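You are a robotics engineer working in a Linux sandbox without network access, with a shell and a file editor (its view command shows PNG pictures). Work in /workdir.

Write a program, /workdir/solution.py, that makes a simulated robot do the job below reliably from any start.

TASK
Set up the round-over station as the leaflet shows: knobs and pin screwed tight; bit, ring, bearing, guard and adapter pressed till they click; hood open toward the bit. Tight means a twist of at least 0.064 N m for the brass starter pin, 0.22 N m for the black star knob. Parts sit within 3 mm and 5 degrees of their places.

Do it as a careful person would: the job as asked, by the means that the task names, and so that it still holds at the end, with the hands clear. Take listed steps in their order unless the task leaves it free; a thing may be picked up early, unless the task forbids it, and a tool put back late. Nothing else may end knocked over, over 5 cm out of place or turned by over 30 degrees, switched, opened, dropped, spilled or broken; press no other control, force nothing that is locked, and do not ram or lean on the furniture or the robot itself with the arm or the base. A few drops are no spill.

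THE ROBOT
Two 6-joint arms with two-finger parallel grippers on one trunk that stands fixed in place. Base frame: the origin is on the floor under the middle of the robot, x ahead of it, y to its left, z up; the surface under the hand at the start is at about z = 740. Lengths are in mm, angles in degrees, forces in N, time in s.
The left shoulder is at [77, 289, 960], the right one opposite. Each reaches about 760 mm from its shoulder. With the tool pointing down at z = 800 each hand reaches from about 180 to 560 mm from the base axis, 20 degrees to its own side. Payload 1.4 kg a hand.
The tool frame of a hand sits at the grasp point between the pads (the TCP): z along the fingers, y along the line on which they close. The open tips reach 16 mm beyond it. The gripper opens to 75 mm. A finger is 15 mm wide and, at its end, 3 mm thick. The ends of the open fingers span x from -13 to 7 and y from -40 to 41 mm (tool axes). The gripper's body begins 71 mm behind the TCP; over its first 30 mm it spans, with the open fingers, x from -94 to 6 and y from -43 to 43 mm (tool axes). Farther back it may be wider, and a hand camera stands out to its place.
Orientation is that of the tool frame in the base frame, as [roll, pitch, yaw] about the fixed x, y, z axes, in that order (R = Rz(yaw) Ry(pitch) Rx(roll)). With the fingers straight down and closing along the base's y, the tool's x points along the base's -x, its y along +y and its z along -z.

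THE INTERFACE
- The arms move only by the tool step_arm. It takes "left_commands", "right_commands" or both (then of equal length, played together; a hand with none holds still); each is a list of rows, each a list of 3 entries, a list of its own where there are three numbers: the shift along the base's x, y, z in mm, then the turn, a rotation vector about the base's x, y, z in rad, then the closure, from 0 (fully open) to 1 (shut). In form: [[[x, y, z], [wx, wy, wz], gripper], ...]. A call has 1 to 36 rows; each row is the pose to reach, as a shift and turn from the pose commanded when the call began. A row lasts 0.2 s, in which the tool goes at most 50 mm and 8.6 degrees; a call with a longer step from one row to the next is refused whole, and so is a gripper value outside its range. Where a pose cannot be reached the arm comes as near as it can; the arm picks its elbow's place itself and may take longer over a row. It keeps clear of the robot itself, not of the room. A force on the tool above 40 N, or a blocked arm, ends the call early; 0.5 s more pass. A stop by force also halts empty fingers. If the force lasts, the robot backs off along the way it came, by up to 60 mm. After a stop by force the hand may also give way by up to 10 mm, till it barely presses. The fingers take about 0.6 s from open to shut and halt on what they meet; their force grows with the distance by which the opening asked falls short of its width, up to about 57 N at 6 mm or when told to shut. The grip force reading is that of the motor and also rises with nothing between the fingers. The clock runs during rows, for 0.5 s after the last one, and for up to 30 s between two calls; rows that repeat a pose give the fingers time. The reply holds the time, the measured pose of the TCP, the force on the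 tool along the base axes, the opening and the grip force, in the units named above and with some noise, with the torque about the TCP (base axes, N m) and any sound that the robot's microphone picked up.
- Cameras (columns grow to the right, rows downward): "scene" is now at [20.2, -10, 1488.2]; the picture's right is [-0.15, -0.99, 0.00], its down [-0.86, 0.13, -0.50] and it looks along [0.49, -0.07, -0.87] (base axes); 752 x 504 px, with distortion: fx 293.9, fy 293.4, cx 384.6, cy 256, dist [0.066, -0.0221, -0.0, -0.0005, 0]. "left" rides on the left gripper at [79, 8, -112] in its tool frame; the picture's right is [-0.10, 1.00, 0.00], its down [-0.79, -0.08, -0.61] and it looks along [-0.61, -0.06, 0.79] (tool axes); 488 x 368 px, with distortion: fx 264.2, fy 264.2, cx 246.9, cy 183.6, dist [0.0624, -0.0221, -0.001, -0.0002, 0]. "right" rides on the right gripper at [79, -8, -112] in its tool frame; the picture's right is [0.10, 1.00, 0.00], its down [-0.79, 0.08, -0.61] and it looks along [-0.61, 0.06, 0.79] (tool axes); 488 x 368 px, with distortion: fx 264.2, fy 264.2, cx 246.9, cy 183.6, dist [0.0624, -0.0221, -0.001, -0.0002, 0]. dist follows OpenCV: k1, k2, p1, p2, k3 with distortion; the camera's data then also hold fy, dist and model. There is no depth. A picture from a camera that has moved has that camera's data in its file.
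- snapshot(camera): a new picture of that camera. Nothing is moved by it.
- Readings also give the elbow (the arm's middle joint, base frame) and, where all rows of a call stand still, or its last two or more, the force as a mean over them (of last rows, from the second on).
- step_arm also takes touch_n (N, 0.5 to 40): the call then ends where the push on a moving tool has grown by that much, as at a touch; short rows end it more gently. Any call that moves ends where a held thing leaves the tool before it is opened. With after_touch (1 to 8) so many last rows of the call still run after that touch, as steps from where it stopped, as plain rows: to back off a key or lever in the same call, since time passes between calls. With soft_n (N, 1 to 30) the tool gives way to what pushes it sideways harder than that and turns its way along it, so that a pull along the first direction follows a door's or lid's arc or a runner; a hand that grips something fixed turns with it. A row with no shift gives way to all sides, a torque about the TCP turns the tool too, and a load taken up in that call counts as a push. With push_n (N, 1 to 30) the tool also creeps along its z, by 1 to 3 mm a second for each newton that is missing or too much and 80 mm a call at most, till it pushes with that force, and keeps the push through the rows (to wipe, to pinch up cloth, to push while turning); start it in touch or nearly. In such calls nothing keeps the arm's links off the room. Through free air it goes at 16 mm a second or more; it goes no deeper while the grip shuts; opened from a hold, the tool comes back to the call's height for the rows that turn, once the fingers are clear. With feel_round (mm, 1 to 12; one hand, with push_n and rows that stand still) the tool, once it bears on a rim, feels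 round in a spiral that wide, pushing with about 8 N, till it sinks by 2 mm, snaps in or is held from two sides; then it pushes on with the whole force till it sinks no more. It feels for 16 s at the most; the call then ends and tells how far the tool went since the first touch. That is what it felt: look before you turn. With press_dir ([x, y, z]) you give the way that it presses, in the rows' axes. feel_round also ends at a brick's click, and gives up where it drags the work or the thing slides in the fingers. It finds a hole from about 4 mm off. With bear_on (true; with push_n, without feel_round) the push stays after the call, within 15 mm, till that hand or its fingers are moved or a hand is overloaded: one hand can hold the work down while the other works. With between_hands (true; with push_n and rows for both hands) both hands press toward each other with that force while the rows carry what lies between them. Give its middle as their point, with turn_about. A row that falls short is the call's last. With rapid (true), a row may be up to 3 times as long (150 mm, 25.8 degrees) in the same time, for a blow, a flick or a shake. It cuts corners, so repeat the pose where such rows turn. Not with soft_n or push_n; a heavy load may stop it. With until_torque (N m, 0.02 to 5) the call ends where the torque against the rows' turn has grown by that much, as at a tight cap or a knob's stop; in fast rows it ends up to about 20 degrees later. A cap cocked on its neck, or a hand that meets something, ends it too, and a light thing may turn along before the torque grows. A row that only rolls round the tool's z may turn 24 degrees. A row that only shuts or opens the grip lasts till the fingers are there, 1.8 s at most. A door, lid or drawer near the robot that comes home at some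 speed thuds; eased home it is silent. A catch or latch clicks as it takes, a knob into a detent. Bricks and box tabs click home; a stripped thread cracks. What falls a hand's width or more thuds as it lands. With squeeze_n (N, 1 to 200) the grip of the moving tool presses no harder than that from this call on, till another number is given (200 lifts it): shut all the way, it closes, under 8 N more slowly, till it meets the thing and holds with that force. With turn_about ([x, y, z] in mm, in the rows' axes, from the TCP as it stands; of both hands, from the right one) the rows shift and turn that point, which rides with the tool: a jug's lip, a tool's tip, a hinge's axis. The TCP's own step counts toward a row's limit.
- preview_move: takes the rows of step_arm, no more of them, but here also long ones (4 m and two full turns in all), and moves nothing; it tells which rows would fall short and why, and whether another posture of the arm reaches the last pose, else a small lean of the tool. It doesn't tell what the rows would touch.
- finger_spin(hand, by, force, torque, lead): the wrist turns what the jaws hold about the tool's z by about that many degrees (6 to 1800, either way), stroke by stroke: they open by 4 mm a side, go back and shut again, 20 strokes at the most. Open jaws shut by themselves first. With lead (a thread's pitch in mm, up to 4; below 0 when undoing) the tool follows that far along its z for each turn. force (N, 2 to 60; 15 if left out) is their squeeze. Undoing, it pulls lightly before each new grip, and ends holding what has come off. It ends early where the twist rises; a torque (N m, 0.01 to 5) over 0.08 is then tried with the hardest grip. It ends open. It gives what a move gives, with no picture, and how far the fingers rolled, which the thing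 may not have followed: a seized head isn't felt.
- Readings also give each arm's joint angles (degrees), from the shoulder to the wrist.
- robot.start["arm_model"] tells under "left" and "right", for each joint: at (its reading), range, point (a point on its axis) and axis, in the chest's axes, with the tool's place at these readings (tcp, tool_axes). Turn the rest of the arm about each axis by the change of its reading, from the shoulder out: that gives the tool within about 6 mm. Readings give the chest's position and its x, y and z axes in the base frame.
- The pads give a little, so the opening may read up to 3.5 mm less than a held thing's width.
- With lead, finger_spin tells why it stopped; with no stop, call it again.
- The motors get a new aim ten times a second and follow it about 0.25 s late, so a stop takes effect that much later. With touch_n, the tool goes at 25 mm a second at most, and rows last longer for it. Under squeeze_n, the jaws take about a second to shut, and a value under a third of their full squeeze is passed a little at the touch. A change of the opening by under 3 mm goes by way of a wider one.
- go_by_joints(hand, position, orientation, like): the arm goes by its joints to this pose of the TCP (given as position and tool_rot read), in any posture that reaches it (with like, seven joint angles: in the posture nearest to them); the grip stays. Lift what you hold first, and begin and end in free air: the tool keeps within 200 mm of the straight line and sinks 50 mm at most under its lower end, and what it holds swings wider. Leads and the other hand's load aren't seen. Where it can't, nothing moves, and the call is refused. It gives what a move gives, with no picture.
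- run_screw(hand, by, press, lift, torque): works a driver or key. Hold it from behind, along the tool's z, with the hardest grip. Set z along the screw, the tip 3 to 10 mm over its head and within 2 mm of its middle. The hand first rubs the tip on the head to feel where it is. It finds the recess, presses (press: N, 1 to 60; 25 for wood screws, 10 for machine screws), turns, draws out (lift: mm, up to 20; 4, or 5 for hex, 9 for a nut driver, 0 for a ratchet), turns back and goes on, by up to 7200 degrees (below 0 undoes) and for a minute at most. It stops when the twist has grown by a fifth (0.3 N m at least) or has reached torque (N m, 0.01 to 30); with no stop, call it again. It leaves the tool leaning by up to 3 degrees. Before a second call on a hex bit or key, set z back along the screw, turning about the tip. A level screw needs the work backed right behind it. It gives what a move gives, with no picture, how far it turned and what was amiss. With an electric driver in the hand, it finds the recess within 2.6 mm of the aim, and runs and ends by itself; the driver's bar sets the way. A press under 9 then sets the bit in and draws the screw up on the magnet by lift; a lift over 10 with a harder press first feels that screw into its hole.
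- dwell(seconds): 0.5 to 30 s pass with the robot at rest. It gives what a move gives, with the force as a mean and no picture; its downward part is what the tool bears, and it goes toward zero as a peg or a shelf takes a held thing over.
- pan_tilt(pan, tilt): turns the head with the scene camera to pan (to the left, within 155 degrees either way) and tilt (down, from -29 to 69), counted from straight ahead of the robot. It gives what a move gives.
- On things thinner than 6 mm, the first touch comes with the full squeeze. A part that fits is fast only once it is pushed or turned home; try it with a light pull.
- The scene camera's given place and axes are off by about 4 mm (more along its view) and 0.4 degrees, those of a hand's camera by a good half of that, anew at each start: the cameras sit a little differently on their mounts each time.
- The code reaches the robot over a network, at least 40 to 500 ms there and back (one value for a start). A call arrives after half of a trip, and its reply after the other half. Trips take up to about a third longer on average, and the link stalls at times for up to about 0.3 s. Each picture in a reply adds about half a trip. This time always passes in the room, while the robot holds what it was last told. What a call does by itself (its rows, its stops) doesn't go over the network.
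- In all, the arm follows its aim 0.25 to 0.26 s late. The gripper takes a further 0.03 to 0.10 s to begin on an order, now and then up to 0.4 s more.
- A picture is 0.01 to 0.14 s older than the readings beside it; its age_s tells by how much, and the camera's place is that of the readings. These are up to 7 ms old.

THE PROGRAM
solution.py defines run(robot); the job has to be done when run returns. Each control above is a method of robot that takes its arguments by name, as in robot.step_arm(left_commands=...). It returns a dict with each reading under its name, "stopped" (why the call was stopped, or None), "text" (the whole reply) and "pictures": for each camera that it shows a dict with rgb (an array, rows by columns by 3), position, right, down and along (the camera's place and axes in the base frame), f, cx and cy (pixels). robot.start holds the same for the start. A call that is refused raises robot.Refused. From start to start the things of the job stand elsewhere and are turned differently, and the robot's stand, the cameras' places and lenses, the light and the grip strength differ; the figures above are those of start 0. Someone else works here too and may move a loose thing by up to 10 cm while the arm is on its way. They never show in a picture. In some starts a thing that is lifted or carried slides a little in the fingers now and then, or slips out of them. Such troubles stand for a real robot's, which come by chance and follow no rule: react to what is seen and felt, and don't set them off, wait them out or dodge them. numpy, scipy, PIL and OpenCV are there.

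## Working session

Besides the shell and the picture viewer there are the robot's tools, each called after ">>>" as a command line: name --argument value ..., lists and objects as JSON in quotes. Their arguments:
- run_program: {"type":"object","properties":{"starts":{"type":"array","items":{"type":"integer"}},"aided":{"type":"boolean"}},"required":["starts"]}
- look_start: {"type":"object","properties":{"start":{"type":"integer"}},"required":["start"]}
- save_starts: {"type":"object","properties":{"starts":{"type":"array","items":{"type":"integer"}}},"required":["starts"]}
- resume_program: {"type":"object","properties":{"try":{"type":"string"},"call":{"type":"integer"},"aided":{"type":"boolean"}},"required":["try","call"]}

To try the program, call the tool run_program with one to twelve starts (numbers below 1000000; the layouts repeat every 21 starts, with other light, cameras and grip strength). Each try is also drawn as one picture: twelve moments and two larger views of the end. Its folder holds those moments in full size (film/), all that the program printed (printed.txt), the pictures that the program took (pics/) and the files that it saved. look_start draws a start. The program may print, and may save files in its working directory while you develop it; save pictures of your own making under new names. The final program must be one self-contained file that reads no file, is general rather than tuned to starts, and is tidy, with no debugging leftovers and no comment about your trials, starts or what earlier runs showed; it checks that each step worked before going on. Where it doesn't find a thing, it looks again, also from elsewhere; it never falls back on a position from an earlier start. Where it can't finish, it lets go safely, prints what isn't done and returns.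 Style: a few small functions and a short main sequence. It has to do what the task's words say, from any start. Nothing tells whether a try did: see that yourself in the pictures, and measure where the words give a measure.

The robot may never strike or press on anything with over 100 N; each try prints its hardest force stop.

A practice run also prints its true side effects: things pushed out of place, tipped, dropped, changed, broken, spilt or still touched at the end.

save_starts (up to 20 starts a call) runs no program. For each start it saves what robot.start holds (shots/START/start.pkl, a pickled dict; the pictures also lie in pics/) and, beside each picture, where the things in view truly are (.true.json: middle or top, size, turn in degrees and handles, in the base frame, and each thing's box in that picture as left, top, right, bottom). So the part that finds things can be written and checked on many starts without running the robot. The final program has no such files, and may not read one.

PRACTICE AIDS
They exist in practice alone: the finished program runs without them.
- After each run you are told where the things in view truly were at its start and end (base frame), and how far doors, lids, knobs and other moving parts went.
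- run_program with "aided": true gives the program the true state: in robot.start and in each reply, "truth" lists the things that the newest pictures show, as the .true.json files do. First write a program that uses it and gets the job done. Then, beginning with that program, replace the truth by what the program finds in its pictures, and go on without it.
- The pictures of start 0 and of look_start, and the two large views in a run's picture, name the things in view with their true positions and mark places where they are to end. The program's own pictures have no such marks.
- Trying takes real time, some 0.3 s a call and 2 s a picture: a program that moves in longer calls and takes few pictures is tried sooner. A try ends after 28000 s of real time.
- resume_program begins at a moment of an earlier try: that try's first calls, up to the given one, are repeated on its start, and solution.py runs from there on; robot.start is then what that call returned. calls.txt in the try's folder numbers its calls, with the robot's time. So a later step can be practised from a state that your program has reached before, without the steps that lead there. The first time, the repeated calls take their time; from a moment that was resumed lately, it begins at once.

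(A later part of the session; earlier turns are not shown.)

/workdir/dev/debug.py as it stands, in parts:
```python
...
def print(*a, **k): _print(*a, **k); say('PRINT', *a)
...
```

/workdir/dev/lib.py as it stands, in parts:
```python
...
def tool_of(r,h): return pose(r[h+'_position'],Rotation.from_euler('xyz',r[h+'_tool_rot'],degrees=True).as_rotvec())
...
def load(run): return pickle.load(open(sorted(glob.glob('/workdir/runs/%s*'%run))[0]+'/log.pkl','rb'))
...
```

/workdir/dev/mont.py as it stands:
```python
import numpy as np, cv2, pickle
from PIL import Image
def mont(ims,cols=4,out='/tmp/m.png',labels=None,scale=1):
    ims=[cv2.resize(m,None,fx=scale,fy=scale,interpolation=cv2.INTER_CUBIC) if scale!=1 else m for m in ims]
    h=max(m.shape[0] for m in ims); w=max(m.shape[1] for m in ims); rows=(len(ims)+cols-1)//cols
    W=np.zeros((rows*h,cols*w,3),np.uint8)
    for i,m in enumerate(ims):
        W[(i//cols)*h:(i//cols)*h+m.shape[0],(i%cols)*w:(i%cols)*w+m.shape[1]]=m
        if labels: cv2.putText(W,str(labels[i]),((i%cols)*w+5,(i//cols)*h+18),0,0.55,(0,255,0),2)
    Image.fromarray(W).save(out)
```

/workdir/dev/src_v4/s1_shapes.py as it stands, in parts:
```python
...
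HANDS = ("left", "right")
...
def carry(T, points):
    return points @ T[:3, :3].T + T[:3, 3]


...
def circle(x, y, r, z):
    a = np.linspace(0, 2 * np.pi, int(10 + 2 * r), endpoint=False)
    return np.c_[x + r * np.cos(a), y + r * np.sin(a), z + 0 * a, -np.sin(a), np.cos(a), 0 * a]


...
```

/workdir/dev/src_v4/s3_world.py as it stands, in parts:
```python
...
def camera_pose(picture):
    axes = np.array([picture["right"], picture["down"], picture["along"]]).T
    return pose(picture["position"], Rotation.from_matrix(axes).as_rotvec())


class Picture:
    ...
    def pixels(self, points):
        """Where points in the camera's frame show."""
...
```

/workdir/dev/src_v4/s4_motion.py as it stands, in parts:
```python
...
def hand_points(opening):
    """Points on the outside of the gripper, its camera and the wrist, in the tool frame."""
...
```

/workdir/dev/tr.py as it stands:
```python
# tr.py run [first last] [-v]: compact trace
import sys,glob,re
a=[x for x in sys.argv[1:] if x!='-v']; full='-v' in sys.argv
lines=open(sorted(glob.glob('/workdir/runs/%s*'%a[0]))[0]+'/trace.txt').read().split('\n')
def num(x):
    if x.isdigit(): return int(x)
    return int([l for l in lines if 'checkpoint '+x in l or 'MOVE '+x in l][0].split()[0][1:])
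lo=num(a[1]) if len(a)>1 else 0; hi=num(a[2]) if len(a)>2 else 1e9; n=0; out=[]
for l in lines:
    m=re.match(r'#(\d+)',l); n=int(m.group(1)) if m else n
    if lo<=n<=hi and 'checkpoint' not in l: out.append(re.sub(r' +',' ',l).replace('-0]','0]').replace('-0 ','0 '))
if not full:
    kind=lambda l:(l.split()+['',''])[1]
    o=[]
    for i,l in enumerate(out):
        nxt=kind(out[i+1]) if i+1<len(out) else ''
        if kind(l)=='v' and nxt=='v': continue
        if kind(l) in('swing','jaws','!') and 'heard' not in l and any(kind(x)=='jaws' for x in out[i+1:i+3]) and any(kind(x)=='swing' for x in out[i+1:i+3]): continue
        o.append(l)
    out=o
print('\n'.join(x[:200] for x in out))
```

```bash
cd /workdir; ls runs | tail -14; ls runs/023_start115 runs/023_start115/film; cd dev; python3 tr.py 023_start115 pin 99999 | head -70; cat lib.py ov.py
```

```text
022_start5
022_start7
023_start108
023_start109
023_start111
023_start113
023_start114
023_start115
023_start116
023_start119
023_start120
023_start122
023_start123
023_start124
runs/023_start115:
calls.txt
film
film.png
log.pkl
pics
printed.txt
solution.py
trace.txt

runs/023_start115/film:
00_0s.png
01_53s.png
02_79s.png
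03_113s.png
04_144s.png
05_180s.png
06_212s.png
07_264s.png
08_329s.png
09_412s.png
10_484s.png
11_593s.png
#88 look plate 0.72 bearing 0.79 (433.1 -26.6 787.6 y-11.9 t0.3) <440 -30 792 y-13 t0>
#88 MOVE pin left (388.5 239.4 787.8 y-17.7 t10.0) > plate True (379.8 -88.6 809.7 y-47.7 t10.0)
#90 look plate 0.81 holder 0.82 pin 0.85 (392.1 238.2 758.0 y6.3 t0.1) <401 234 769 y6 t0>
#92 v [1.5 -0.2 23.3|-0.1 -0.1 -0.1] [0 0 1]
#93 look plate 0.79 holder 0.81 pin 0.82 (392.0 238.2 758.0 y6.3 t0.1) <401 234 769 y6 t0>
#95 v [0.9 -0.4 -0.6|-0.1 -0.1 -0.2] [-1 0 1]
#96 jaws 12.4 [-2 1 1]
#98 look plate 0.82 pin 0.56 (393.6 237.2 795.3 y6.3 t0.5) <402 234 806 y6 t0>
#98 insert
#101 look plate 0.69 pin 0.58 (378.5 -88.7 816.7 y-24.0 t1.2) <386 -91 828 y-24 t2>
#103 v [1.4 -0.2 19.1|-0.2 -0.3 0.2] [2 -2 0]
#104 look plate 0.68 pin 0.71 (384.9 -93.6 797.6 y-23.5 t8.5) <391 -95 811 y-24 t1>
#105 ! left hand ou row 8 (row 8: the arm can't take that pose from this posture; short by 3.0 mm and 1.0 degrees)
#105 v [3.3 -2.8 18.8|-4.2 -4.4 0.1] [0 1 0]
#105 PRINT Trouble: the left hand is blocked.
#105 withdraw
#105 insert
#108 look plate 0.78 holder 0.77 pin 0.57 (390.0 239.8 802.4 y6.8 t0.7) <400 236 815 y6 t9>
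#109 v [-1.2 0.5 21.9|0.2 0.1 0.4] [0 0 0]
#110 look plate 0.83 holder 0.74 pin 0.55 (390.6 239.6 779.9 y6.8 t0.3) <400 236 792 y6 t9>
#118 v [0.4 -0.1 5.4|-0.1 0.1 -0.2] [-1 0 7]
#119 look plate 0.80 holder 0.71 pin 0.76 (391.5 238.8 765.2 y6.4 t6.7) <402 235 777 y6 t9>
#120 jaws 29.4 [0 0 0]
#121 MOVE pin left (390.6 233.9 795.6 y39.8 t22.2) > plate True (378.4 -87.3 810.1 y-47.6 t25.0)
#123 look plate 0.95 holder 0.81 pin 0.00 (391.4 238.7 765.2 y6.4 t6.7) <416 223 765 y-36 t90>
#123 PRINT Trouble: the pin is not where it should be.
#123 withdraw
#124 jaws 39.8 [-1 0 0]
#125 locate
#128 search holder True (488.6 240.8 740.0 y5.9 t0.0) 418/0.93/0.55/488,240,y5,t0 40/0.55/0.44/474,247,y5,t0 36/0.56/0.31/466,229,y-32,t0
#130 look plate 0.81 holder 0.84
#130 search pin True (396.6 230.8 764.7 y-118.0 t89.1) <416 223 765 y-36 t90> 33/0.88/0.51/396,230,y37,t87 31/0.86/0.52/397,230,y-125,t87 31/0.86/0.52/396,229,y58,t90
#132 look plate 0.77 holder 0.83
#132 search pin True (396.6 230.9 764.7 y-130.5 t90.7) <416 223 765 y-36 t90> 36/0.87/0.60/395,230,y61,t101 36/0.87/0.62/396,230,y44,t87 35/0.86/0.61/396,230,y-123,t92
#132 MOVE pin left (413.8 218.8 776.8 y-35.1 t5.7) > table False (307.2 218.1 759.1 y-112.2 t5.0)
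#134 look plate 0.88 pin 0.57 (396.9 231.0 764.7 y-132.0 t90.9) <416 223 765 y-36 t90>
#136 v [-3.3 5.7 26.8|1.8 0.7 -0.1] [0 3 8]
#137 look plate 0.82 pin 0.61 (396.9 231.0 764.7 y-133.5 t91.1) <416 223 765 y-36 t90>
#137 PRINT Trouble: the fingers met something beside the pin.
#137 withdraw
#138 jaws 40.3 [0 0 2]
#139 locate
#141 look plate 0.74 holder 0.84
#141 search pin True (395.6 231.0 764.7 y-125.0 t90.4) <416 223 765 y-36 t90> 37/0.91/0.54/395,230,y67,t98 36/0.92/0.52/393,231,y-124,t96 35/0.89/0.53/395,231,y-124,t90
#143 look plate 0.72 holder 0.80
#143 search pin True (394.4 230.2 764.7 y-126.2 t91.3) <416 223 765 y-36 t90> 28/0.81/0.53/394,229,y76,t98 28/0.80/0.56/394,230,y-126,t91 27/0.81/0.52/389,227,y-122,t104
#143 MOVE pin left (413.2 220.5 776.6 y-27.3 t6.3) > table False (307.2 218.1 759.1 y-112.2 t5.0)
#145 look plate 0.82 pin 0.74 (396.8 231.2 764.9 y-119.4 t89.1) <416 223 765 y-36 t90>
#148 v [4.7 -6.5 22.2|-1.7 -0.9 -0.2] [-1 2 4]
#149 look plate 0.75 pin 0.58 (396.9 231.3 764.4 y-107.2 t87.5) <416 222 765 y-36 t90>
#155 v [0.6 -0.4 0.5|0.1 -0.2 0.1] [-1 1 6]
#156 jaws 29.5 [-1 1 7]
#156 PRINT Trouble: the fingers missed the pin.
#156 withdraw
#157 jaws 39.6 [0 0 0]
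#158 locate
#160 look plate 0.77 holder 0.76
#160 search pin True (395.5 230.7 765.8 y57.7 t92.1) <416 222 765 y-36 t90> 39/0.92/0.56/396,230,y-119,t87 39/0.93/0.54/395,230,y57,t92 39/0.93/0.54/396,230,y59,t94
#162 look plate 0.78 holder 0.69
#162 search pin True (394.6 229.2 765.3 y-118.0 t91.9) <416 222 765 y-36 t90> 24/0.75/0.57/394,229,y-117,t91 23/0.75/0.56/393,228,y92,t95 21/0.73/0.55/392,228,y-123,t101
#162 MOVE pin left (408.4 221.9 776.4 y-27.7 t13.1) > table False (309.4 223.4 758.4 y-112.2 t15.0)
#164 look plate 0.80 pin 0.72 (395.2 231.7 765.3 y-126.6 t87.1) <416 222 765 y-36 t90>
#165 v [-0.6 -0.2 21.4|0.8 2.3 4.2] [0 0 0]
#166 look plate 0.86 pin 0.65 (395.6 231.6 764.9 y-126.5 t87.3) <416 222 765 y-36 t90>
#168 v [-0.6 -0.0 -0.3|-0.1 0.8 0.2] [-1 0 1]
#169 jaws 12.3 [0 0 1]
#171 look plate 0.80 pin 0.47 (396.6 230.7 800.4 y-126.9 t87.2) <416 222 800 y-36 t89>
#171 insert
#173 look plate 0.86 pin 0.67 (312.6 241.3 774.7 y158.7 t94.9) <320 230 774 y-115 t93>
#175 v [-1.5 1.3 9.8|0.1 0.6 0.1] [0 0 0]
import os; os.environ['OMP_NUM_THREADS']='1'; os.environ['OPENBLAS_NUM_THREADS']='1'
import sys,pickle,time,glob,json
sys.path.insert(0,'/workdir/dev')
for f in sorted(glob.glob('/workdir/src/s[0-9]*.py')): exec(compile(open(f).read(),f,'exec'))
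from mont import mont
np.set_printoptions(precision=1,suppress=True,linewidth=200)
def tool_of(r,h): return pose(r[h+'_position'],Rotation.from_euler('xyz',r[h+'_tool_rot'],degrees=True).as_rotvec())
def q_of(r,h): return np.radians(np.delete(r[h+'_joint angles'],2))
def overlay(world,pic,scale=2,names=None,gamma=1):
    im=cv2.resize(pic.rgb,None,fx=scale,fy=scale,interpolation=cv2.INTER_CUBIC).clip(0,255)
    im=(255*(im/255)**gamma).astype(np.uint8)
    e=Edges(world,pic,names or [n for n in world.things if n!='table']+list(HANDS),world.scene(),9000)
    for p,m in zip(e.pixels,e.normals):
        t=m[::-1]*(1,-1)*0.5; a=((p+t+.5)*scale-.5)*16; b=((p-t+.5)*scale-.5)*16
        cv2.line(im,tuple(a.astype(int)),tuple(b.astype(int)),(0,255,0),1,cv2.LINE_AA,4)
    return im
def ps(T): return '(%.1f %.1f %.1f y%.1f t%.1f)'%(*T[:3,3],yaw_of(T)/DEG,tilt_of(T)/DEG)

def load(run): return pickle.load(open(sorted(glob.glob('/workdir/runs/%s*'%run))[0]+'/log.pkl','rb'))
def picture_of(l):
    cam=l['kw']['camera']; d=dict(l['reply']['pictures'][cam])
    if d['rgb'].ndim<3: d['rgb']=cv2.imdecode(d['rgb'],1)
    return Picture(d,cam)
# ov.py run n1,n2,.. [cols scale crop] : overlays
from lib import *
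L=load(sys.argv[1]); N={l['n']:l for l in L}
if len(sys.argv)<3:
    for l in L:
        if 'shares' in l: print(l['n'],l['kw']['camera'][0],' '.join('%s:%.2f'%(''.join(x[:3] for x in k.split()),v) for k,v in l['shares'].items() if v==v))
    sys.exit()
ns=eval('[%s]'%sys.argv[2]); cols=int(sys.argv[3]) if len(sys.argv)>3 else 3; sc=float(sys.argv[4]) if len(sys.argv)>4 else 1.3; crop=eval(sys.argv[5]) if len(sys.argv)>5 else None
ims=[]
for n in ns:
    l=N[abs(n)]; cam=l['kw']['camera']; pic=picture_of(l)
    if 'world' in l and n>0: w=World(); vars(w).update(l['world']); im=overlay(w,pic,sc,gamma=.8)
    else: im=cv2.resize((255*(pic.rgb/255)**.8).astype(np.uint8),None,fx=sc,fy=sc,interpolation=cv2.INTER_CUBIC)
    if crop: im=im[int(crop[0]*sc):int(crop[1]*sc),int(crop[2]*sc):int(crop[3]*sc)]
    ims.append(im[::-1,::-1].copy() if cam!='scene' else im)
mont(ims,cols,labels=ns)
```

```bash
cd /workdir/dev; python3 tr.py 023_start115 175 330 | cut -c1-150 | head -75; cat > /tmp/hv.py <<'E'
exec(open('/workdir/dev/lib.py').read())
import sys
ims=[]
for s in (0,3,5):
    st=pickle.load(open('/workdir/shots/%d/start.pkl'%s,'rb'))
    pic=Picture(st['pictures']['scene'],'scene'); cam=camera_pose(st['pictures']['scene']); sc=3
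    im=cv2.resize((255*(pic.rgb/255)**.6).astype(np.uint8),None,fx=sc,fy=sc,interpolation=cv2.INTER_CUBIC)
    P=[]
    for h in HANDS:
        px=pic.pixels(carry(inv(cam)@tool_of(st,h),hand_points(75))); P.append(px)
        for p in px: cv2.circle(im,tuple(((p+.5)*sc).astype(int)),2,(0,255,0),-1)
    P=np.vstack(P); a=((P.min(0)-30)*sc).clip(0).astype(int); b=((P.max(0)+30)*sc).astype(int)
    ims.append(cv2.resize(im[a[1]:b[1],a[0]:b[0]],(1000,560)))
mont(ims[:2],1)
E
python3 /tmp/hv.py; ls /workdir/shots
```

```text
#175 v [-1.5 1.3 9.8|0.1 0.6 0.1] [0 0 0]
#176 look plate 0.82 pin 0.65 (313.7 238.8 757.0 y157.9 t90.1) <320 226 757 y-111 t88>
#180 v [0.2 0.9 -0.4|-0.1 -0.1 0.2] [0 0 14]
#181 look plate nan pin 0.57 (315.3 238.6 746.6 y158.1 t90.0) <322 225 747 y-111 t89>
#181 let_go
#183 jaws 22.3 [0 0 -1]
#183 leave
#185 look plate 0.78 pin 0.64 (315.4 236.9 746.8 y158.5 t89.0) <323 225 747 y-112 t90>
#185 MOVE pin left (304.8 210.1 755.1 y-111.6 t44.0) > plate True (375.0 -87.2 808.8 y-47.6 t45.0)
#187 look plate nan pin 0.57 (315.9 237.5 748.3 y158.5 t89.5) <323 225 747 y-112 t90>
#188 v [-1.4 0.5 22.7|0.0 -0.2 0.1] [0 1 1]
#189 look plate nan pin 0.51 (316.4 238.9 748.6 y158.4 t90.5) <323 225 747 y-112 t90>
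#190 v [-0.7 0.3 18.1|1.7 -0.2 -0.7] [-8 -6 28]
#190 PRINT Trouble: the fingers met something beside the pin.
#190 withdraw
#191 jaws 38.1 [-12 -6 30]
#192 MOVE pin left (306.0 212.6 756.5 y-111.6 t40.5) > plate True (374.6 -87.4 808.1 y-47.6 t50.0)
#194 look plate nan pin 0.57 (316.4 238.9 748.8 y158.3 t91.2) <323 225 747 y-112 t90>
#195 v [0.6 -0.2 23.7|-0.1 -0.1 0.1] [-1 1 1]
#196 look plate nan pin 0.55 (316.4 238.9 749.1 y158.2 t91.7) <323 225 747 y-112 t90>
#197 v [0.2 0.9 9.4|0.2 0.5 0.0] [-2 0 11]
#197 PRINT Trouble: the fingers met something beside the pin.
#197 withdraw
#198 jaws 39.3 [-5 -1 15]
#199 MOVE pin left (306.0 212.4 756.4 y-111.5 t41.7) > plate True (374.6 -87.4 808.1 y-47.6 t50.0)
#201 look plate nan pin 0.53 (316.4 238.8 749.1 y158.2 t91.5) <323 225 747 y-112 t90>
#203 v [0.3 0.9 21.2|0.1 -0.4 0.4] [-1 1 1]
#204 look plate nan pin 0.61 (316.4 238.9 749.1 y158.2 t91.9) <323 225 747 y-112 t90>
#205 v [1.4 1.0 12.0|1.1 -0.2 -0.2] [-3 -1 16]
#205 PRINT Trouble: the fingers met something beside the pin.
#205 withdraw
#206 jaws 39.2 [-6 -3 19]
#207 MOVE pin left (305.9 212.4 756.2 y-111.6 t41.9) > plate True (374.6 -87.4 808.1 y-47.6 t50.0)
#209 look plate nan pin 0.52 (316.4 238.9 749.1 y158.2 t92.0) <323 225 747 y-112 t90>
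#211 v [-0.5 1.8 21.7|0.4 -0.2 0.2] [0 1 1]
#212 look plate nan pin 0.55 (316.4 238.9 749.2 y158.1 t92.2) <323 225 747 y-112 t90>
#213 v [-0.5 2.4 13.2|1.6 -0.4 0.0] [-3 -2 19]
#213 PRINT Trouble: the fingers met something beside the pin.
#213 withdraw
#214 jaws 39.0 [-6 -3 20]
#215 MOVE pin left (305.9 212.3 756.2 y-111.6 t42.2) > plate True (374.6 -87.4 808.1 y-47.6 t50.0)
#217 look plate nan pin 0.57 (316.4 238.9 749.2 y158.1 t92.2) <323 225 747 y-112 t90>
#219 v [0.2 0.3 22.5|0.3 -0.1 0.3] [-1 1 1]
#220 look plate nan pin 0.52 (316.4 238.9 749.2 y158.1 t92.2) <323 225 747 y-112 t90>
#221 v [1.0 1.0 12.6|1.3 -0.6 -0.4] [-4 -2 20]
#221 PRINT Trouble: the fingers met something beside the pin.
#221 withdraw
#222 jaws 38.9 [-7 -3 21]
#223 MOVE pin left (305.9 212.3 756.2 y-111.6 t42.2) > plate True (374.6 -87.5 808.1 y-47.6 t50.0)
#225 look plate nan pin 0.50 (316.4 238.9 749.2 y158.1 t92.3) <323 225 747 y-112 t90>
#227 v [0.0 0.8 21.5|0.1 -0.3 0.1] [0 0 0]
#228 look plate nan pin 0.58 (316.4 238.9 749.3 y158.1 t92.3) <323 225 747 y-112 t90>
#229 v [0.5 1.4 12.4|1.2 -0.1 0.0] [-3 -1 18]
#229 PRINT Trouble: the fingers met something beside the pin.
#229 withdraw
#230 jaws 39.6 [-7 -2 19]
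#231 MOVE pin left (305.9 212.3 756.2 y-111.6 t42.3) > plate True (374.6 -87.5 808.1 y-47.6 t50.0)
#233 look plate nan pin 0.62 (316.4 238.9 749.2 y158.1 t92.3) <323 225 747 y-112 t90>
#235 v [-0.4 0.3 21.9|0.3 0.0 0.2] [-1 0 1]
#236 look plate nan pin 0.58 (316.4 238.9 749.2 y158.1 t92.3) <323 225 747 y-112 t90>
#237 v [0.5 0.6 11.8|0.6 -0.5 -0.2] [-2 -3 19]
#237 PRINT Trouble: the fingers met something beside the pin.
#237 withdraw
#238 jaws 39.3 [-8 -3 24]
#239 MOVE pin left (305.9 212.3 756.2 y-111.6 t42.3) > plate True (374.6 -87.5 808.1 y-47.6 t50.0)
#241 look plate nan pin 0.54 (316.4 238.9 749.3 y158.1 t92.4) <323 225 747 y-112 t90>
#243 v [0.1 1.0 22.5|0.6 -0.3 0.3] [0 1 1]
#244 look plate nan pin 0.48 (316.4 238.9 749.2 y158.1 t92.3) <323 225 747 y-112 t90>
#245 v [-0.5 2.2 12.4|1.2 -0.1 0.3] [-4 -2 21]
#245 PRINT Trouble: the fingers met something beside the pin.
#245 withdraw
#246 jaws 39.1 [-7 -3 21]
#247 PRINT Stopped: the pin could not be mounted. Not done: pin, fence, left knob, right knob, hood, adapter, right featherboard, left featherboard, g
#249 END cpu 138

0
1
10
11
12
13
14
15
16
17
18
19
2
3
4
5
6
7
8
9
```

View /workdir/runs/023_start115/film/10_484s.png

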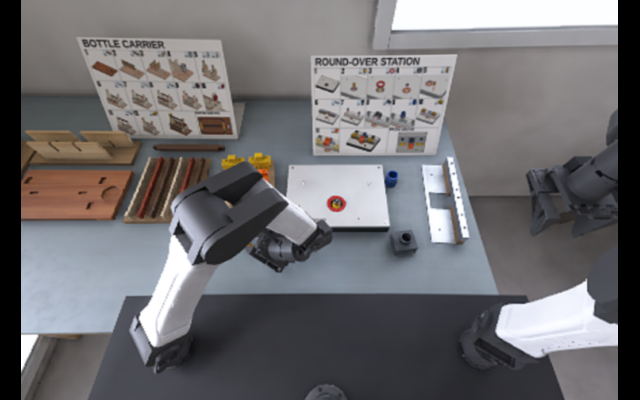

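View /tmp/m.png

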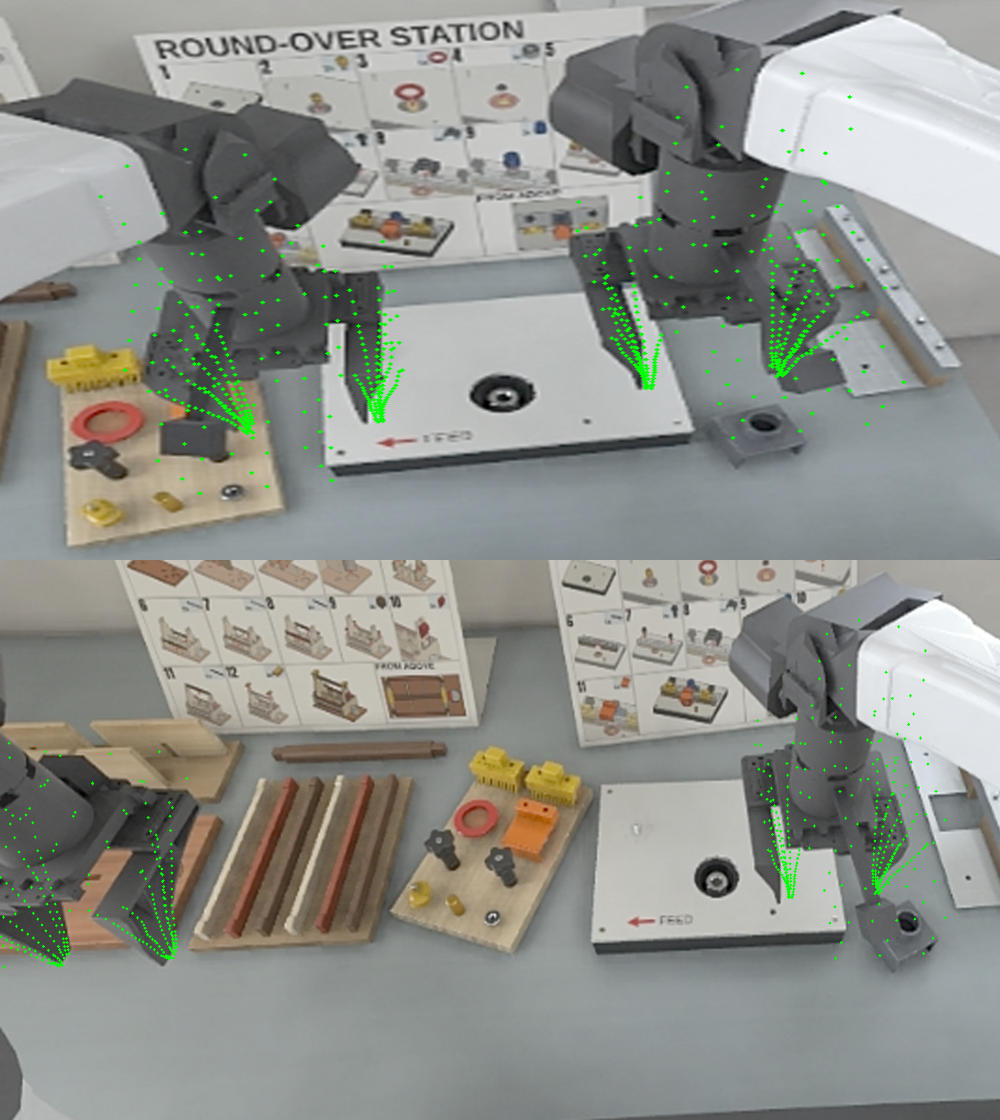

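```bash
cd /workdir/dev; cat c_pin.py c_ring3.py c_knob.py; cat lay.py lay2.py d1.py; cp -r /workdir/src /workdir/dev/src_v5
```

```text
from cal import *
S=prep('pin',60)
optimise('pin',lambda r,rt,z0,z1,rs,zs:[cone(r,rt,z0,z1,BRASS),rod(rs,zs,z0,BRASS)],dict(r=6.8,rt=6.6,z0=.2,z1=29.6,rs=2.4,zs=-7.4),S)
from cal import *
FLIP=pose((0,0,6.6),(np.pi,0,0)); D=[]
for run in ('022_start12','022_start7'):
    for l in load(run):
        t=[t for t in l['reply'].get('truth') or [] if 'ring' in t['name'].split()]
        if not t or t[0]['tilt']<90 or 'ring' not in l.get('shares',{}): continue
        w=World(); vars(w).update(l['world']); w.P=w.P.astype(float); T=w.pose('ring'); par=w.parent['ring']
        if par=='plate': continue
        w.put('ring',par,inv(w.pose(par))@T@FLIP,doubt(1,1,1.5,1.5)); D.append(dict(name='ring',pic=picture_of(l),state=w.saved(),held=par in HANDS,n=l['n']))
print(len(D)); D=D[::2]
U=prep('ring',30,lambda s:s['tilt'] is not None and s['tilt']<30 and s['run'][:3]=='023' and s['held'])
def ring(r,z1,rl,zl,zc,b,b0,b1):
    rims=[circle(0,0,r,z1),circle(0,0,r,zc),circle(0,0,rl,zl),circle(0,0,b,b0),circle(0,0,b,b1)]
    return [Solid(np.vstack(rims)[:,:3],RED,rims,[(0,0,b)],(0,0,r,zc,z1))]
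p=optimise('ring',ring,{'r': 27.9, 'z1': 6.0, 'rl': 26.4, 'zl': 0., 'zc':1.5,'b': 17.9, 'b0': 0, 'b1': 6.6},U+D,(.3,.15),('r',))
for nm,S in (('up',U),('down',D)):
    o=[]
    for s in S:
        w=World(); r=[]
        for F in (np.eye(4),FLIP):
            w.restore(s['state']); par=w.parent['ring']; w.put('ring',par,inv(w.pose(par))@w.pose('ring')@F,doubt(1.5,1.5,2,2)); r.append(fit(w,s['pic'],['ring'],0))
        o.append('%s%.0f/%+.0f'%('h'*s['held'],100*r[0],100*(r[0]-r[1])))
    print(nm,' '.join(o))
from cal import *
S=prep('knob',40)
def knob(r,z0,z1,z2,m,amp,ri,zb):
    a = np.linspace(0, 2 * np.pi, 40, endpoint=False)
    star = np.c_[np.cos(a), np.sin(a)] * (m + amp * np.cos(5 * a))[:, None]
    edges = [loop(star, z1), loop(star, z2), circle(0, 0, ri, z2)]
    lobes = [Solid(slab(np.roll(star, 3 - 8 * i, 0)[:7], z1, z2), DARK) for i in range(5)]
    return [rod(r, z0, z1, DARK), Solid(slab(disc(m-amp), z1, z2), DARK, edges), *lobes]
optimise('knob',knob,dict(r=8.7,z0=0,z1=42,z2=55.5,m=14.75,amp=2.55,ri=3.5,zb=0),S,(.4,.2),('zb',))
S=prep('bearing',40)
optimise('bearing',lambda r,z0,z1,r1,r2:[rod(r,z0,z1,METAL,r1),rod(r1,z0,z1,DARK,r2),rod(r2,z0,z1,METAL)],dict(r=9.5,z0=0,z1=7.4,r1=8.1,r2=5),S,(.4,.2))
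from lib import *
PLATE={s:(440,-30) for s in range(21)}; PLATE.update({s:(440,-130) for s in (1,7,15)}); PLATE.update({s:(490,-80) for s in (2,6,16,17)}); PLATE[12]=(490,20)
def truth(s):
    T={}
    for f in glob.glob('/workdir/shots/%d/pics/*.true.json'%s):
        for t in json.load(open(f))['things']: T[t['name']]=t
    return T
def world_of(s):
    T=truth(s); w=World(); P=lambda n: at(*T[n]['centre'][:2],740,(T[n]['yaw']+90)*DEG)
    for h in HANDS: w.note_arm(h,tool(250,440*side_of(h),1000),joints_for(h,tool(250,440*side_of(h),1000))); w.opening[h]=75
    w.put('plate',None,at(*PLATE[s],779.8),STANDING); w.put('leaflet',None,at(PLATE[s][0]+240,PLATE[s][1],740),STANDING)
    if 'drilled bit holder' in T: H=P('drilled bit holder')
    else: H=P('red insert ring')@at(-23,-40)
    w.put('holder',None,H,STANDING)
    for n,t in ON_HOLDER.items(): w.put(n,'holder',t,SEATED)
    if 'aluminium fence' in T: w.put('fence',None,P('aluminium fence')@at(17.5),STANDING)
    if 'grey dust hood' in T: w.put('hood',None,P('grey dust hood'),STANDING)
    if 'blue hose adapter' in T: w.put('adapter',None,P('blue hose adapter'),STANDING)
    return w
def short(n): return ''.join(x[:3] for x in n.split())
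if __name__=='__main__':
  for s in eval(sys.argv[1]):
    w=world_of(s); out=[]; t=time.time(); only=sys.argv[2].split(',') if len(sys.argv)>2 else None
    for n,seat in SEATS.items():
        if n not in w.things: out.append(n+' ?'); w.put(n,seat.base,seat.rest,SEATED); continue
        for k in range(3):
            if only and kind_of(n) not in only: break
            try: m=next_move(w,n,8)
            except Trouble: out.append(short(n)+' XXX'); break
            A,B=w.pose(n)@m.hold@DOWN,w.pose(m.place.base)@m.end@m.hold@DOWN
            out.append('%s %s p%.0f %.0f>%.0f'%(short(n),m.hand[0],np.arcsin(A[2,0])/DEG,yaw_of(A)/DEG,yaw_of(B)/DEG)+('' if m.final else ' via %s %.0f,%.0f t%.0f'%(m.place.base,*m.end[:2,3],tilt_of(m.end)/DEG)))
            w.put(n,m.place.base,m.end,SEATED)
            if m.final: break
        w.put(n,seat.base,seat.rest,SEATED)
    print(s,' | '.join(out),'%.0fs'%(time.time()-t),flush=True)
from lay import *
rng=np.random.default_rng(int(sys.argv[3]) if len(sys.argv)>3 else 0)
for n in sys.argv[1].split(','):
  n=n.replace('_',' ')
  for st in stances(kind_of(n)):
    out=[]; t=time.time()
    for trial in range(int(sys.argv[2])):
        s=int(rng.choice([0,1,2,12,5,8])); w=world_of(s)
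        for m,seat in SEATS.items():
            if m==n: break
            w.put(m,seat.base,seat.rest,SEATED)
        a,b=w.pose(n)[:2,3],(w.pose(SEATS[n].base)@SEATS[n].rest)[:2,3]
        for _ in range(100):
            p=a+(b-a)*rng.uniform()+rng.normal(size=2)*35; P=surface(w,n,[p]); T=at(*P[0],rng.uniform(-3.14,3.14))@st
            if P[0,2]<785 and clearance(w.scene([n,*HANDS]),carry(T,thing_points(n))).min()>-.5: break
        w.put(n,None,T,LYING); steps=[]
        for k in range(4):
            try: m=next_move(w,n,8)
            except Trouble: steps.append('XXX(%d:%d,%d,%d y%d)'%(s,*P[0],yaw_of(T@inv(st))/DEG)); break
            A,B=w.pose(n)@m.hold,w.pose(m.place.base)@m.end@m.hold
            steps.append('%s%.0f>%.0f%s'%(m.hand[0],-np.arcsin(A[2,0])/DEG,-np.arcsin(B[2,0])/DEG,'' if m.final else m.place.base[0].upper()))
            w.put(n,m.place.base,m.end,SEATED)
            if m.final: break
        out.append(' '.join(steps))
    print(n,np.round(st[2,:3],1).tolist(),' | '.join(out),'%.0fs'%((time.time()-t)/int(sys.argv[2])),flush=True)
# practice: let go of some parts on the way, to test the recovery
DROP = []; RNG = []; DONE = ['plate']
CHOICE, COUNT = eval(%r), %d
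_send0 = Cell.send
def _send(cell, hand, poses, hold=1, **k):
    held = cell.held(hand); f = sys._getframe(1)
    if held and held[0] in DROP and f.f_code.co_name == 'travel' and f.f_back.f_code.co_name == 'hover':
        name = held[0]; DROP.remove(name); n = int(RNG[0].uniform(.15, .9) * len(poses)) + 1
        if n > 33: _send0(cell, hand, poses[:n - 10], 0); poses = poses[n - 10:]; n = 10
        steps = [step_between(cell.aim[hand], T) for T in poses[:n + 2]]
        rows = [[s[:3].tolist(), s[3:].tolist(), 1.0 if i < n else max(0, 1 - (cell.world.opening[hand] + 8) / 75)] for i, s in enumerate(steps)]
        cell.take(cell.robot.step_arm(**{hand + '_commands': rows})); cell.aim[hand] = poses[len(rows) - 1]; cell.closure[hand] = rows[-1][2]
        cell.world.attach(name, None, NUDGED); say('DROPPED', name, ps(cell.world.pose(name)))
        raise Lost('test drop of the ' + name)
    return _send0(cell, hand, poses, hold, **k)
Cell.send = _send
_mount1 = mount
def mount(cell, name):
    if not RNG:
        RNG.append(np.random.default_rng(int(abs(sum(cell.robot.start['pictures']['scene']['position'])) * 1000) + %d))
        DROP.extend(RNG[0].choice(CHOICE or list(SEATS), COUNT, replace=False))
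    if SEATS[name].base not in DONE: return
    try: _mount1(cell, name); DONE.append(name)
    except Trouble as e: print('GAVE UP', e)
```

```bash
cd /workdir/dev; python3 tr.py 023_start108 fence 9999 | cut -c1-170 | head -60; echo; python3 tr.py 023_start119 hood adapter | cut -c1-210 | head -70
```

```text
#230 look plate 0.88 pin 0.95 (384.1 -88.7 780.2 y-105.9 t0.3) <390 -95 791 y-83 t0>
#230 MOVE fence right (534.6 -392.7 785.9 y2.4 t10.0) > table False (327.7 -382.7 785.9 y2.4 t10.0)
#234 look plate nan fence 0.89 (540.3 -343.9 740.0 y92.6 t0.0) <543 -368 769 y92 t0>
#237 v [-0.5 0.3 20.9|0.0 0.4 -0.1] [0 0 1]
#238 look plate nan fence 0.90 (540.0 -343.9 740.0 y92.4 t0.0) <543 -368 769 y92 t0>
#240 v [0.2 0.4 -0.7|0.1 -0.0 0.0] [-2 0 0]
#241 jaws 17.9 [-4 1 1]
#243 look plate nan fence 0.83 (539.6 -342.9 771.1 y92.4 t1.0) <542 -367 798 y92 t1>
#243 insert
#245 look plate 1.00 fence 0.86 (328.3 -327.2 777.8 y92.9 t0.6) <334 -347 807 y93 t0>
#248 v [-0.3 0.8 8.2|0.1 -0.1 0.2] [0 0 -4]
#249 look plate 1.00 fence 0.88 (329.5 -332.2 748.6 y92.7 t0.2) <335 -352 778 y93 t1>
#253 v [-0.1 1.0 -0.5|0.3 -0.0 0.2] [0 -2 11]
#254 look plate nan fence 0.80 (329.9 -332.1 739.5 y92.7 t0.3) <336 -353 769 y93 t0>
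#254 let_go
#256 jaws 28.1 [-1 0 0]
#256 leave
#258 look plate 0.97 fence 0.91 (330.1 -333.2 740.6 y92.6 t0.4) <336 -353 769 y93 t0>
#258 MOVE fence right (360.2 -381.6 786.1 y2.7 t14.8) > plate True (453.5 -51.5 825.5 y-89.7 t15.0)
#260 look plate 0.94 fence 0.93 (329.9 -333.0 740.9 y92.8 t0.2) <336 -353 769 y93 t0>
#261 v [0.2 1.3 24.0|0.5 0.1 0.1] [0 0 1]
#262 look plate nan fence 0.87 (330.0 -333.0 740.9 y92.9 t0.2) <336 -353 769 y93 t0>
#265 v [-0.1 0.2 -0.1|-0.2 0.1 -0.1] [0 0 0]
#266 jaws 17.9 [0 1 2]
#268 look plate 1.00 fence 0.91 (340.4 -336.1 768.1 y92.9 t2.1) <345 -355 795 y93 t2>
#268 insert
#269 ! right hand o row 14 (row 14: joint 4 at its end (1 is at the shoulder); short by 4.0 mm and 0.0 degrees)
#269 PRINT Trouble: the right hand stopped on its way: out of reach.
#269 withdraw
#269 put_down
#270 ! right hand o row 1 (row 1: joint 4 at its end (1 is at the shoulder); short by 6.0 mm and 0.0 degrees)
#274 v [-1.6 0.7 -7.2|0.2 0.2 -0.2] [14 -2 7]
#275 ! heard thud
#275 jaws 33.9 [3 -1 2]
#276 ! right hand o row 3 (row 3: joint 4 at its end (1 is at the shoulder); short by 5.0 mm and 0.0 degrees)
#276 locate
#278 look plate 0.94 holder nan
#278 search fence True (315.9 -318.2 740.0 y90.2 t0.0) <321 -339 769 y90 t0> 138/0.98/0.40/315,-318,y90,t0 15/0.56/0.40/257,-317,y89,t0 0/0.26/0.00/493,-23,y-3,t0
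#280 look plate nan holder nan
#280 search fence True (315.6 -319.7 740.0 y90.7 t0.0) <321 -339 769 y90 t0> 101/0.94/0.40/315,-319,y90,t0 63/0.77/0.39/310,-323,y91,t3 3/0.51/0.39/314,-322,y86,t25
#280 MOVE fence right (344.3 -368.8 785.8 y0.7 t15.0) > plate True (453.0 -52.6 825.5 y-89.7 t15.0)
#282 look plate 1.00 fence 0.92 (316.1 -319.3 740.1 y90.6 t0.0) <321 -339 769 y90 t0>
#284 v [-1.0 0.1 21.0|0.3 0.2 0.1] [-1 0 1]
#285 look plate nan fence 0.88 (316.3 -319.2 740.1 y90.6 t0.0) <321 -339 769 y90 t0>
#287 v [0.5 0.2 -0.2|0.2 -0.0 0.1] [0 0 1]
#288 jaws 18.1 [1 0 2]
#290 look plate 1.00 fence 0.92 (327.6 -321.7 769.2 y90.2 t2.4) <331 -340 797 y90 t2>
#290 insert
#291 ! right hand o row 14 (row 14: joint 4 at its end (1 is at the shoulder); short by 17.0 mm and 0.0 degrees)
#291 PRINT Trouble: the right hand stopped on its way: out of reach.
#291 withdraw
#291 put_down
#292 ! right hand o row 1 (row 1: joint 4 at its end (1 is at the shoulder); short by 6.0 mm and 0.0 degrees)
#294 v [-2.9 1.9 -1.3|-0.3 0.3 0.1] [15 -2 11]
#295 ! heard thud
#295 jaws 34.0 [3 0 2]
#296 ! right hand o row 2 (row 2: joint 4 at its end (1 is at the shoulder); short by 5.0 mm and 0.0 degrees)
#296 locate
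#298 look plate 0.94 holder nan
#298 search fence True (312.3 -361.3 798.6 y-76.2 t90.8) <317 -396 782 y90 t90> 106/0.98/0.37/313,-361,y-62,t90 52/0.78/0.35/273,-361,y-116,t90 51/0.74/0.35/337,-361,y-23

#527 look plate 0.86 right knob 0.80 (502.1 -126.4 786.2 y161.0 t0.4) <508 70 814 y-30 t0> <508 -130 814 y-44 t0>
#527 locate
#529 look plate 0.83 holder 0.66
#529 search hood True (386.5 -217.9 740.0 y-32.2 t0.0) <392 -221 767 y-32 t0> 119/0.80/0.76/386,-217,y-32,t0 110/0.78/0.75/386,-217,y58,t0 91/0.75/0.76/386,-217,y147,t0
#531 look plate 0.92 holder nan
#531 search hood True (386.2 -217.7 740.0 y-32.5 t0.0) <392 -221 767 y-32 t0> 95/0.83/0.74/386,-217,y-32,t0 92/0.82/0.74/386,-217,y147,t0 89/0.79/0.74/386,-217,y57,t0
#531 MOVE hood right (382.4 -215.3 795.2 y-32.5 t15.0) > fence True (486.3 -27.3 835.3 y0.3 t14.9)
#533 look plate 0.91 hood 0.69 (386.2 -218.0 740.0 y-32.1 t0.0) <392 -221 767 y-32 t0>
#535 v [1.8 0.3 23.9|-0.1 -0.3 -0.3] [0 0 1]
#536 look plate 0.80 hood 0.72 (386.1 -218.1 740.0 y-32.0 t0.0) <392 -221 767 y-32 t0>
#538 v [0.9 -0.1 0.6|0.0 -0.3 -0.5] [0 0 1]
#539 jaws 30.6 [-1 0 3]
#541 look plate 0.77 hood 0.79 (386.9 -217.9 776.2 y-31.6 t1.0) <393 -221 803 y-32 t0>
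#541 insert
#544 look plate 0.84 hood 0.76 (502.3 -29.4 817.2 y-0.1 t0.4) <509 -32 844 y0 t1>
#545 v [1.1 0.1 16.4|0.0 -0.0 -0.3] [0 0 0]
#546 look plate 0.83 hood 0.72 (505.9 -27.1 796.5 y-0.0 t0.1) <512 -30 823 y0 t1>
#551 v [0.7 -0.0 4.1|0.3 -0.4 0.1] [2 1 7]
#552 look plate 0.81 hood 0.76 (490.4 -27.1 784.3 y0.4 t0.3) <497 -30 811 y0 t2>
#555 v [1.3 0.7 16.2|0.1 -0.1 0.3] [-2 -1 -1]
#556 look plate 0.84 hood 0.74 (505.2 -25.6 796.0 y0.7 t0.1) <512 -28 823 y0 t1>
#563 v [1.4 -0.2 4.4|0.0 -0.4 -0.1] [1 1 9]
#564 look plate 0.81 hood 0.72 (492.0 -28.0 785.1 y0.2 t0.3) <498 -31 812 y0 t2>
#566 v [-0.1 0.6 14.7|-0.0 0.2 0.2] [-1 0 0]
#567 look plate 0.84 hood 0.78 (504.3 -26.4 794.5 y0.5 t0.2) <511 -29 821 y0 t1>
#574 v [-0.4 -0.5 6.1|-0.1 -0.1 -0.2] [1 1 7]
#575 look plate 0.83 hood 0.75 (490.4 -30.5 786.7 y-0.1 t0.2) <497 -33 814 y0 t1>
#578 v [-1.0 -0.3 13.0|0.0 0.1 0.1] [3 2 0]
#579 look plate 0.81 hood 0.79 (502.3 -27.2 791.7 y0.4 t0.2) <509 -29 818 y0 t1>
#588 v [-0.5 0.3 2.3|0.1 -0.2 -0.1] [-1 0 7]
#589 look plate 0.82 hood 0.74 (490.3 -28.3 784.5 y0.0 t0.3) <497 -31 811 y0 t2>
#592 v [-2.6 -1.1 16.1|-0.0 0.4 0.1] [0 0 0]
#593 look plate 0.84 hood 0.79 (501.1 -27.7 795.8 y0.5 t0.4) <508 -30 823 y0 t1>
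#603 v [1.9 -1.2 3.7|-0.5 -0.7 -0.0] [-1 1 11]
#604 look plate 0.83 hood 0.73 (492.2 -28.5 784.7 y0.2 t0.9) <499 -30 812 y0 t2>
#606 v [-3.0 0.0 14.6|-0.1 0.4 0.2] [0 0 0]
#607 look plate 0.82 hood 0.75 (501.6 -28.3 794.0 y0.4 t0.4) <509 -30 821 y0 t1>
#616 v [-0.6 -1.6 3.5|-0.2 -0.0 -0.1] [1 2 10]
#617 look plate 0.80 hood 0.68 (489.9 -28.5 784.2 y0.1 t0.2) <497 -31 811 y0 t2>
#619 look plate 0.83 hood 0.77 (503.8 -27.1 794.7 y0.4 t0.1) <511 -29 822 y0 t2>
#627 v [-0.9 -0.4 3.4|0.0 -0.0 -0.2] [0 1 8]
#628 look plate 0.81 hood 0.72 (489.9 -28.5 784.3 y-0.1 t0.1) <497 -31 811 y0 t2>
#630 v [0.4 -0.2 15.1|0.0 0.2 0.1] [-3 -2 -1]
#631 look plate 0.83 hood 0.78 (504.4 -27.8 795.0 y0.4 t0.2) <511 -29 822 y0 t2>
#640 v [-0.5 -1.0 3.4|0.0 -0.2 -0.0] [0 1 10]
#641 look plate 0.82 hood 0.79 (489.8 -28.4 784.2 y0.1 t0.3) <497 -30 811 y0 t2>
#643 v [-1.5 -1.4 15.6|-0.2 0.4 0.2] [0 0 0]
#644 look plate 0.82 hood 0.75 (502.5 -29.3 795.3 y0.4 t0.5) <510 -31 822 y0 t1>
#652 v [-0.6 -0.3 3.6|-0.1 -0.0 -0.1] [1 1 10]
#653 look plate 0.80 hood 0.72 (489.6 -28.6 784.2 y0.1 t0.1) <497 -30 811 y0 t2>
#655 look plate 0.83 hood 0.74 (503.6 -28.4 796.2 y0.4 t0.2) <511 -30 823 y0 t1>
#664 v [-0.4 -0.8 3.4|-0.2 -0.3 0.0] [0 1 9]
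#665 look plate 0.80 hood 0.68 (489.7 -28.9 784.2 y0.1 t0.4) <497 -30 811 y0 t2>
#667 v [-2.5 -1.4 15.0|-0.1 0.6 0.2] [1 0 0]
#668 look plate 0.85 hood 0.76 (501.6 -29.5 794.8 y0.4 t0.6) <509 -31 822 y0 t1>
#675 v [-0.4 -0.9 4.0|0.0 0.0 0.0] [1 1 8]
#676 look plate 0.81 hood 0.72 (489.4 -29.1 784.3 y0.1 t0.0) <497 -31 811 y0 t2>
#678 look plate 0.84 hood 0.76 (504.3 -27.6 796.8 y-0.0 t0.3) <511 -29 824 y0 t2>
#686 v [0.8 -1.1 3.7|-0.3 -0.6 -0.3] [-1 0 11]
#687 look plate 0.83 hood 0.76 (490.6 -28.9 784.6 y-0.1 t0.8) <498 -30 812 y0 t3>
#688 PRINT Trouble: the hood does not go in.
#688 withdraw
#688 put_down
#707 v [0.6 -0.9 -2.4|-0.4 0.1 -0.1] [1 0 21]
#708 jaws 48.5 [0 0 0]
#709 locate
#711 look plate 0.82 holder nan
#711 search hood True (309.0 -274.6 740.0 y104.0 t0.0) <315 -277 767 y-77 t0> 100/0.86/0.77/308,-274,y103,t0 95/0.85/0.77/309,-274,y-75,t0 88/0.81/0.76/308,-271,y13,t3
#713 look plate 0.80 holder nan
#713 search hood True (309.9 -275.3 740.0 y-76.5 t0.0) <315 -277 767 y-77 t0> 113/0.91/0.68/311,-277,y-77,t1 93/0.82/0.69/309,-275,y11,t0 87/0.82/0.70/309,-275,y103,t0
```

```bash
cd /workdir/dev; cat cal.py mkset.py; ls -la /tmp/set_*; python3 - <<'E'
from lib import *
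L=load('023_start119')
for l in L:
    if l['n'] in (546,552,556,617,619,628): print([t for t in l['reply']['truth'] if 'hood' in t['name'] or 'fence' in t['name']])
E
```

```text
from lib import *
def soft(w,pic,name):
    e=Edges(w,pic,[name],w.scene())
    if len(e.points)<12: return 0,0
    p,o=pic.profiles(e,4); f,wt=nearest_peaks(p,o,np.zeros(len(p)),1)
    return np.mean((wt>0)*np.exp(-.5*(f/.6)**2)),np.mean((wt>0)&(abs(f)<1))
def prep(kind,n,pick=lambda s:True,seed=0):
    S=[s for s in pickle.load(open('/tmp/set_%s.pkl'%kind,'rb')) if pick(s)]
    S=[S[i] for i in np.random.default_rng(seed).permutation(len(S))[:n]]
    for s in S:
        s['pic']=picture_of(s['l']); w=World(); vars(w).update(s['l']['world']); w.P=w.P.astype(float)
        w.loosen(s['name'],doubt(1,1,1.5,1.5) if s['held'] else doubt(.4,.15,.3,1)); s['state']=w.saved()
    return S
def score(S,keep=False):
    out=[]; w=World()
    for s in S:
        w.restore(s['state']); fit(w,s['pic'],[s['name']],0); out.append(soft(w,s['pic'],s['name']))
        if keep: s['state']['x']=w.x.copy()
    return np.array(out)
def optimise(kind,build,p,S,steps=(.4,.2,.1),fixed=()):
    def f(p): SHAPES[kind]=build(**p); return score(S)[:,0].mean()
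    print('old',score(S).mean(0).round(3).tolist()); best=f(p); print('start %.3f'%best,flush=True)
    for d in steps:
        for k in p:
            if k in fixed: continue
            for sgn in (1,-1):
                moved_=False
                while True:
                    q=dict(p); q[k]=round(p[k]+sgn*d,2); v=f(q)
                    if v<=best+.0005: break
                    p,best,moved_=q,v,True
                if moved_: break
        SHAPES[kind]=build(**p); print(d,score(S).mean(0).round(3).tolist(),p,flush=True)
    return p
def cone(r0,r1,low,high,colour,bore=0,barrel=True):
    rims=[circle(0,0,r0,low),circle(0,0,r1,high)]+[circle(0,0,bore,z) for z in (low,high) if bore]
    return Solid(np.vstack(rims)[:,:3],colour,rims,[(0,0,bore)] if bore else [],(0,0,max(r0,r1),low,high))
# collect looks per kind into small pickles
from lib import *
import collections
S=collections.defaultdict(list)
for run in sorted(glob.glob('/workdir/runs/023*')+glob.glob('/workdir/runs/022*')):
    L=pickle.load(open(run+'/log.pkl','rb')); seen=collections.Counter()
    for l in L:
        if 'shares' not in l: continue
        for n,s in l['shares'].items():
            if n in('plate','holder') or not s>.4: continue
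            par=l['world']['parent'][n]; key=(kind_of(n),par in HANDS); seen[key]+=1
            if seen[key]>(5 if par in HANDS else 4): continue
            t=[t for t in l['reply'].get('truth') or [] if kind_of(n) in t['name'].split()[-1]]
            S[kind_of(n)].append(dict(run=run[14:],name=n,held=par in HANDS,tilt=t[0]['tilt'] if t else None,l=l))
for k,v in S.items(): pickle.dump(v,open('/tmp/set_%s.pkl'%k,'wb')); print(k,len(v))
-rw-r--r-- 1 agent agent 40440857 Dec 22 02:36 /tmp/set_adapter.pkl
-rw-r--r-- 1 agent agent 61828761 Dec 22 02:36 /tmp/set_bearing.pkl
-rw-r--r-- 1 agent agent 67652290 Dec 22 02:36 /tmp/set_bit.pkl
-rw-r--r-- 1 agent agent 65347219 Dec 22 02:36 /tmp/set_featherboard.pkl
-rw-r--r-- 1 agent agent 68720260 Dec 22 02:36 /tmp/set_fence.pkl
-rw-r--r-- 1 agent agent 55005612 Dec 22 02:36 /tmp/set_guard.pkl
-rw-r--r-- 1 agent agent 49677354 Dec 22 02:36 /tmp/set_hood.pkl
-rw-r--r-- 1 agent agent 74615670 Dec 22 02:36 /tmp/set_knob.pkl
-rw-r--r-- 1 agent agent 72170526 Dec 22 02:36 /tmp/set_pin.pkl
-rw-r--r-- 1 agent agent 69553947 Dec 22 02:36 /tmp/set_ring.pkl
[{'name': 'aluminium fence', 'centre': [493.0, -30.0, 809.0], 'size': [280.0, 85.0, 59.0], 'yaw': -90.0, 'tilt': 0, 'foot_top_z': [780.0, 839.0]}, {'name': 'grey dust hood', 'centre': [512.0, -30.0, 823.0], 'size': [59.0, 56.0, 54.0], 'yaw': -90.0, 'tilt': 1, 'foot_top_z': [796.0, 851.0]}]
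[{'name': 'aluminium fence', 'centre': [493.0, -30.0, 809.0], 'size': [280.0, 85.0, 59.0], 'yaw': -90.0, 'tilt': 0, 'foot_top_z': [780.0, 839.0]}, {'name': 'grey dust hood', 'centre': [497.0, -30.0, 811.0], 'size': [59.0, 56.0, 54.0], 'yaw': -90.0, 'tilt': 2, 'foot_top_z': [783.0, 839.0]}]
[{'name': 'aluminium fence', 'centre': [493.0, -30.0, 809.0], 'size': [280.0, 85.0, 59.0], 'yaw': -90.0, 'tilt': 0, 'foot_top_z': [780.0, 839.0]}, {'name': 'grey dust hood', 'centre': [512.0, -28.0, 823.0], 'size': [59.0, 56.0, 54.0], 'yaw': -90.0, 'tilt': 1, 'foot_top_z': [795.0, 851.0]}]
[{'name': 'aluminium fence', 'centre': [493.0, -30.0, 809.0], 'size': [280.0, 85.0, 59.0], 'yaw': -90.0, 'tilt': 0, 'foot_top_z': [780.0, 839.0]}, {'name': 'grey dust hood', 'centre': [497.0, -31.0, 811.0], 'size': [59.0, 56.0, 54.0], 'yaw': -90.0, 'tilt': 2, 'foot_top_z': [783.0, 839.0]}]
[{'name': 'aluminium fence', 'centre': [493.0, -30.0, 809.0], 'size': [280.0, 85.0, 59.0], 'yaw': -90.0, 'tilt': 0, 'foot_top_z': [780.0, 839.0]}, {'name': 'grey dust hood', 'centre': [511.0, -29.0, 822.0], 'size': [59.0, 56.0, 54.0], 'yaw': -90.0, 'tilt': 2, 'foot_top_z': [794.0, 849.0]}]
[{'name': 'aluminium fence', 'centre': [493.0, -30.0, 809.0], 'size': [280.0, 85.0, 59.0], 'yaw': -90.0, 'tilt': 0, 'foot_top_z': [780.0, 839.0]}, {'name': 'grey dust hood', 'centre': [497.0, -31.0, 811.0], 'size': [59.0, 56.0, 54.0], 'yaw': -90.0, 'tilt': 2, 'foot_top_z': [783.0, 839.0]}]
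```

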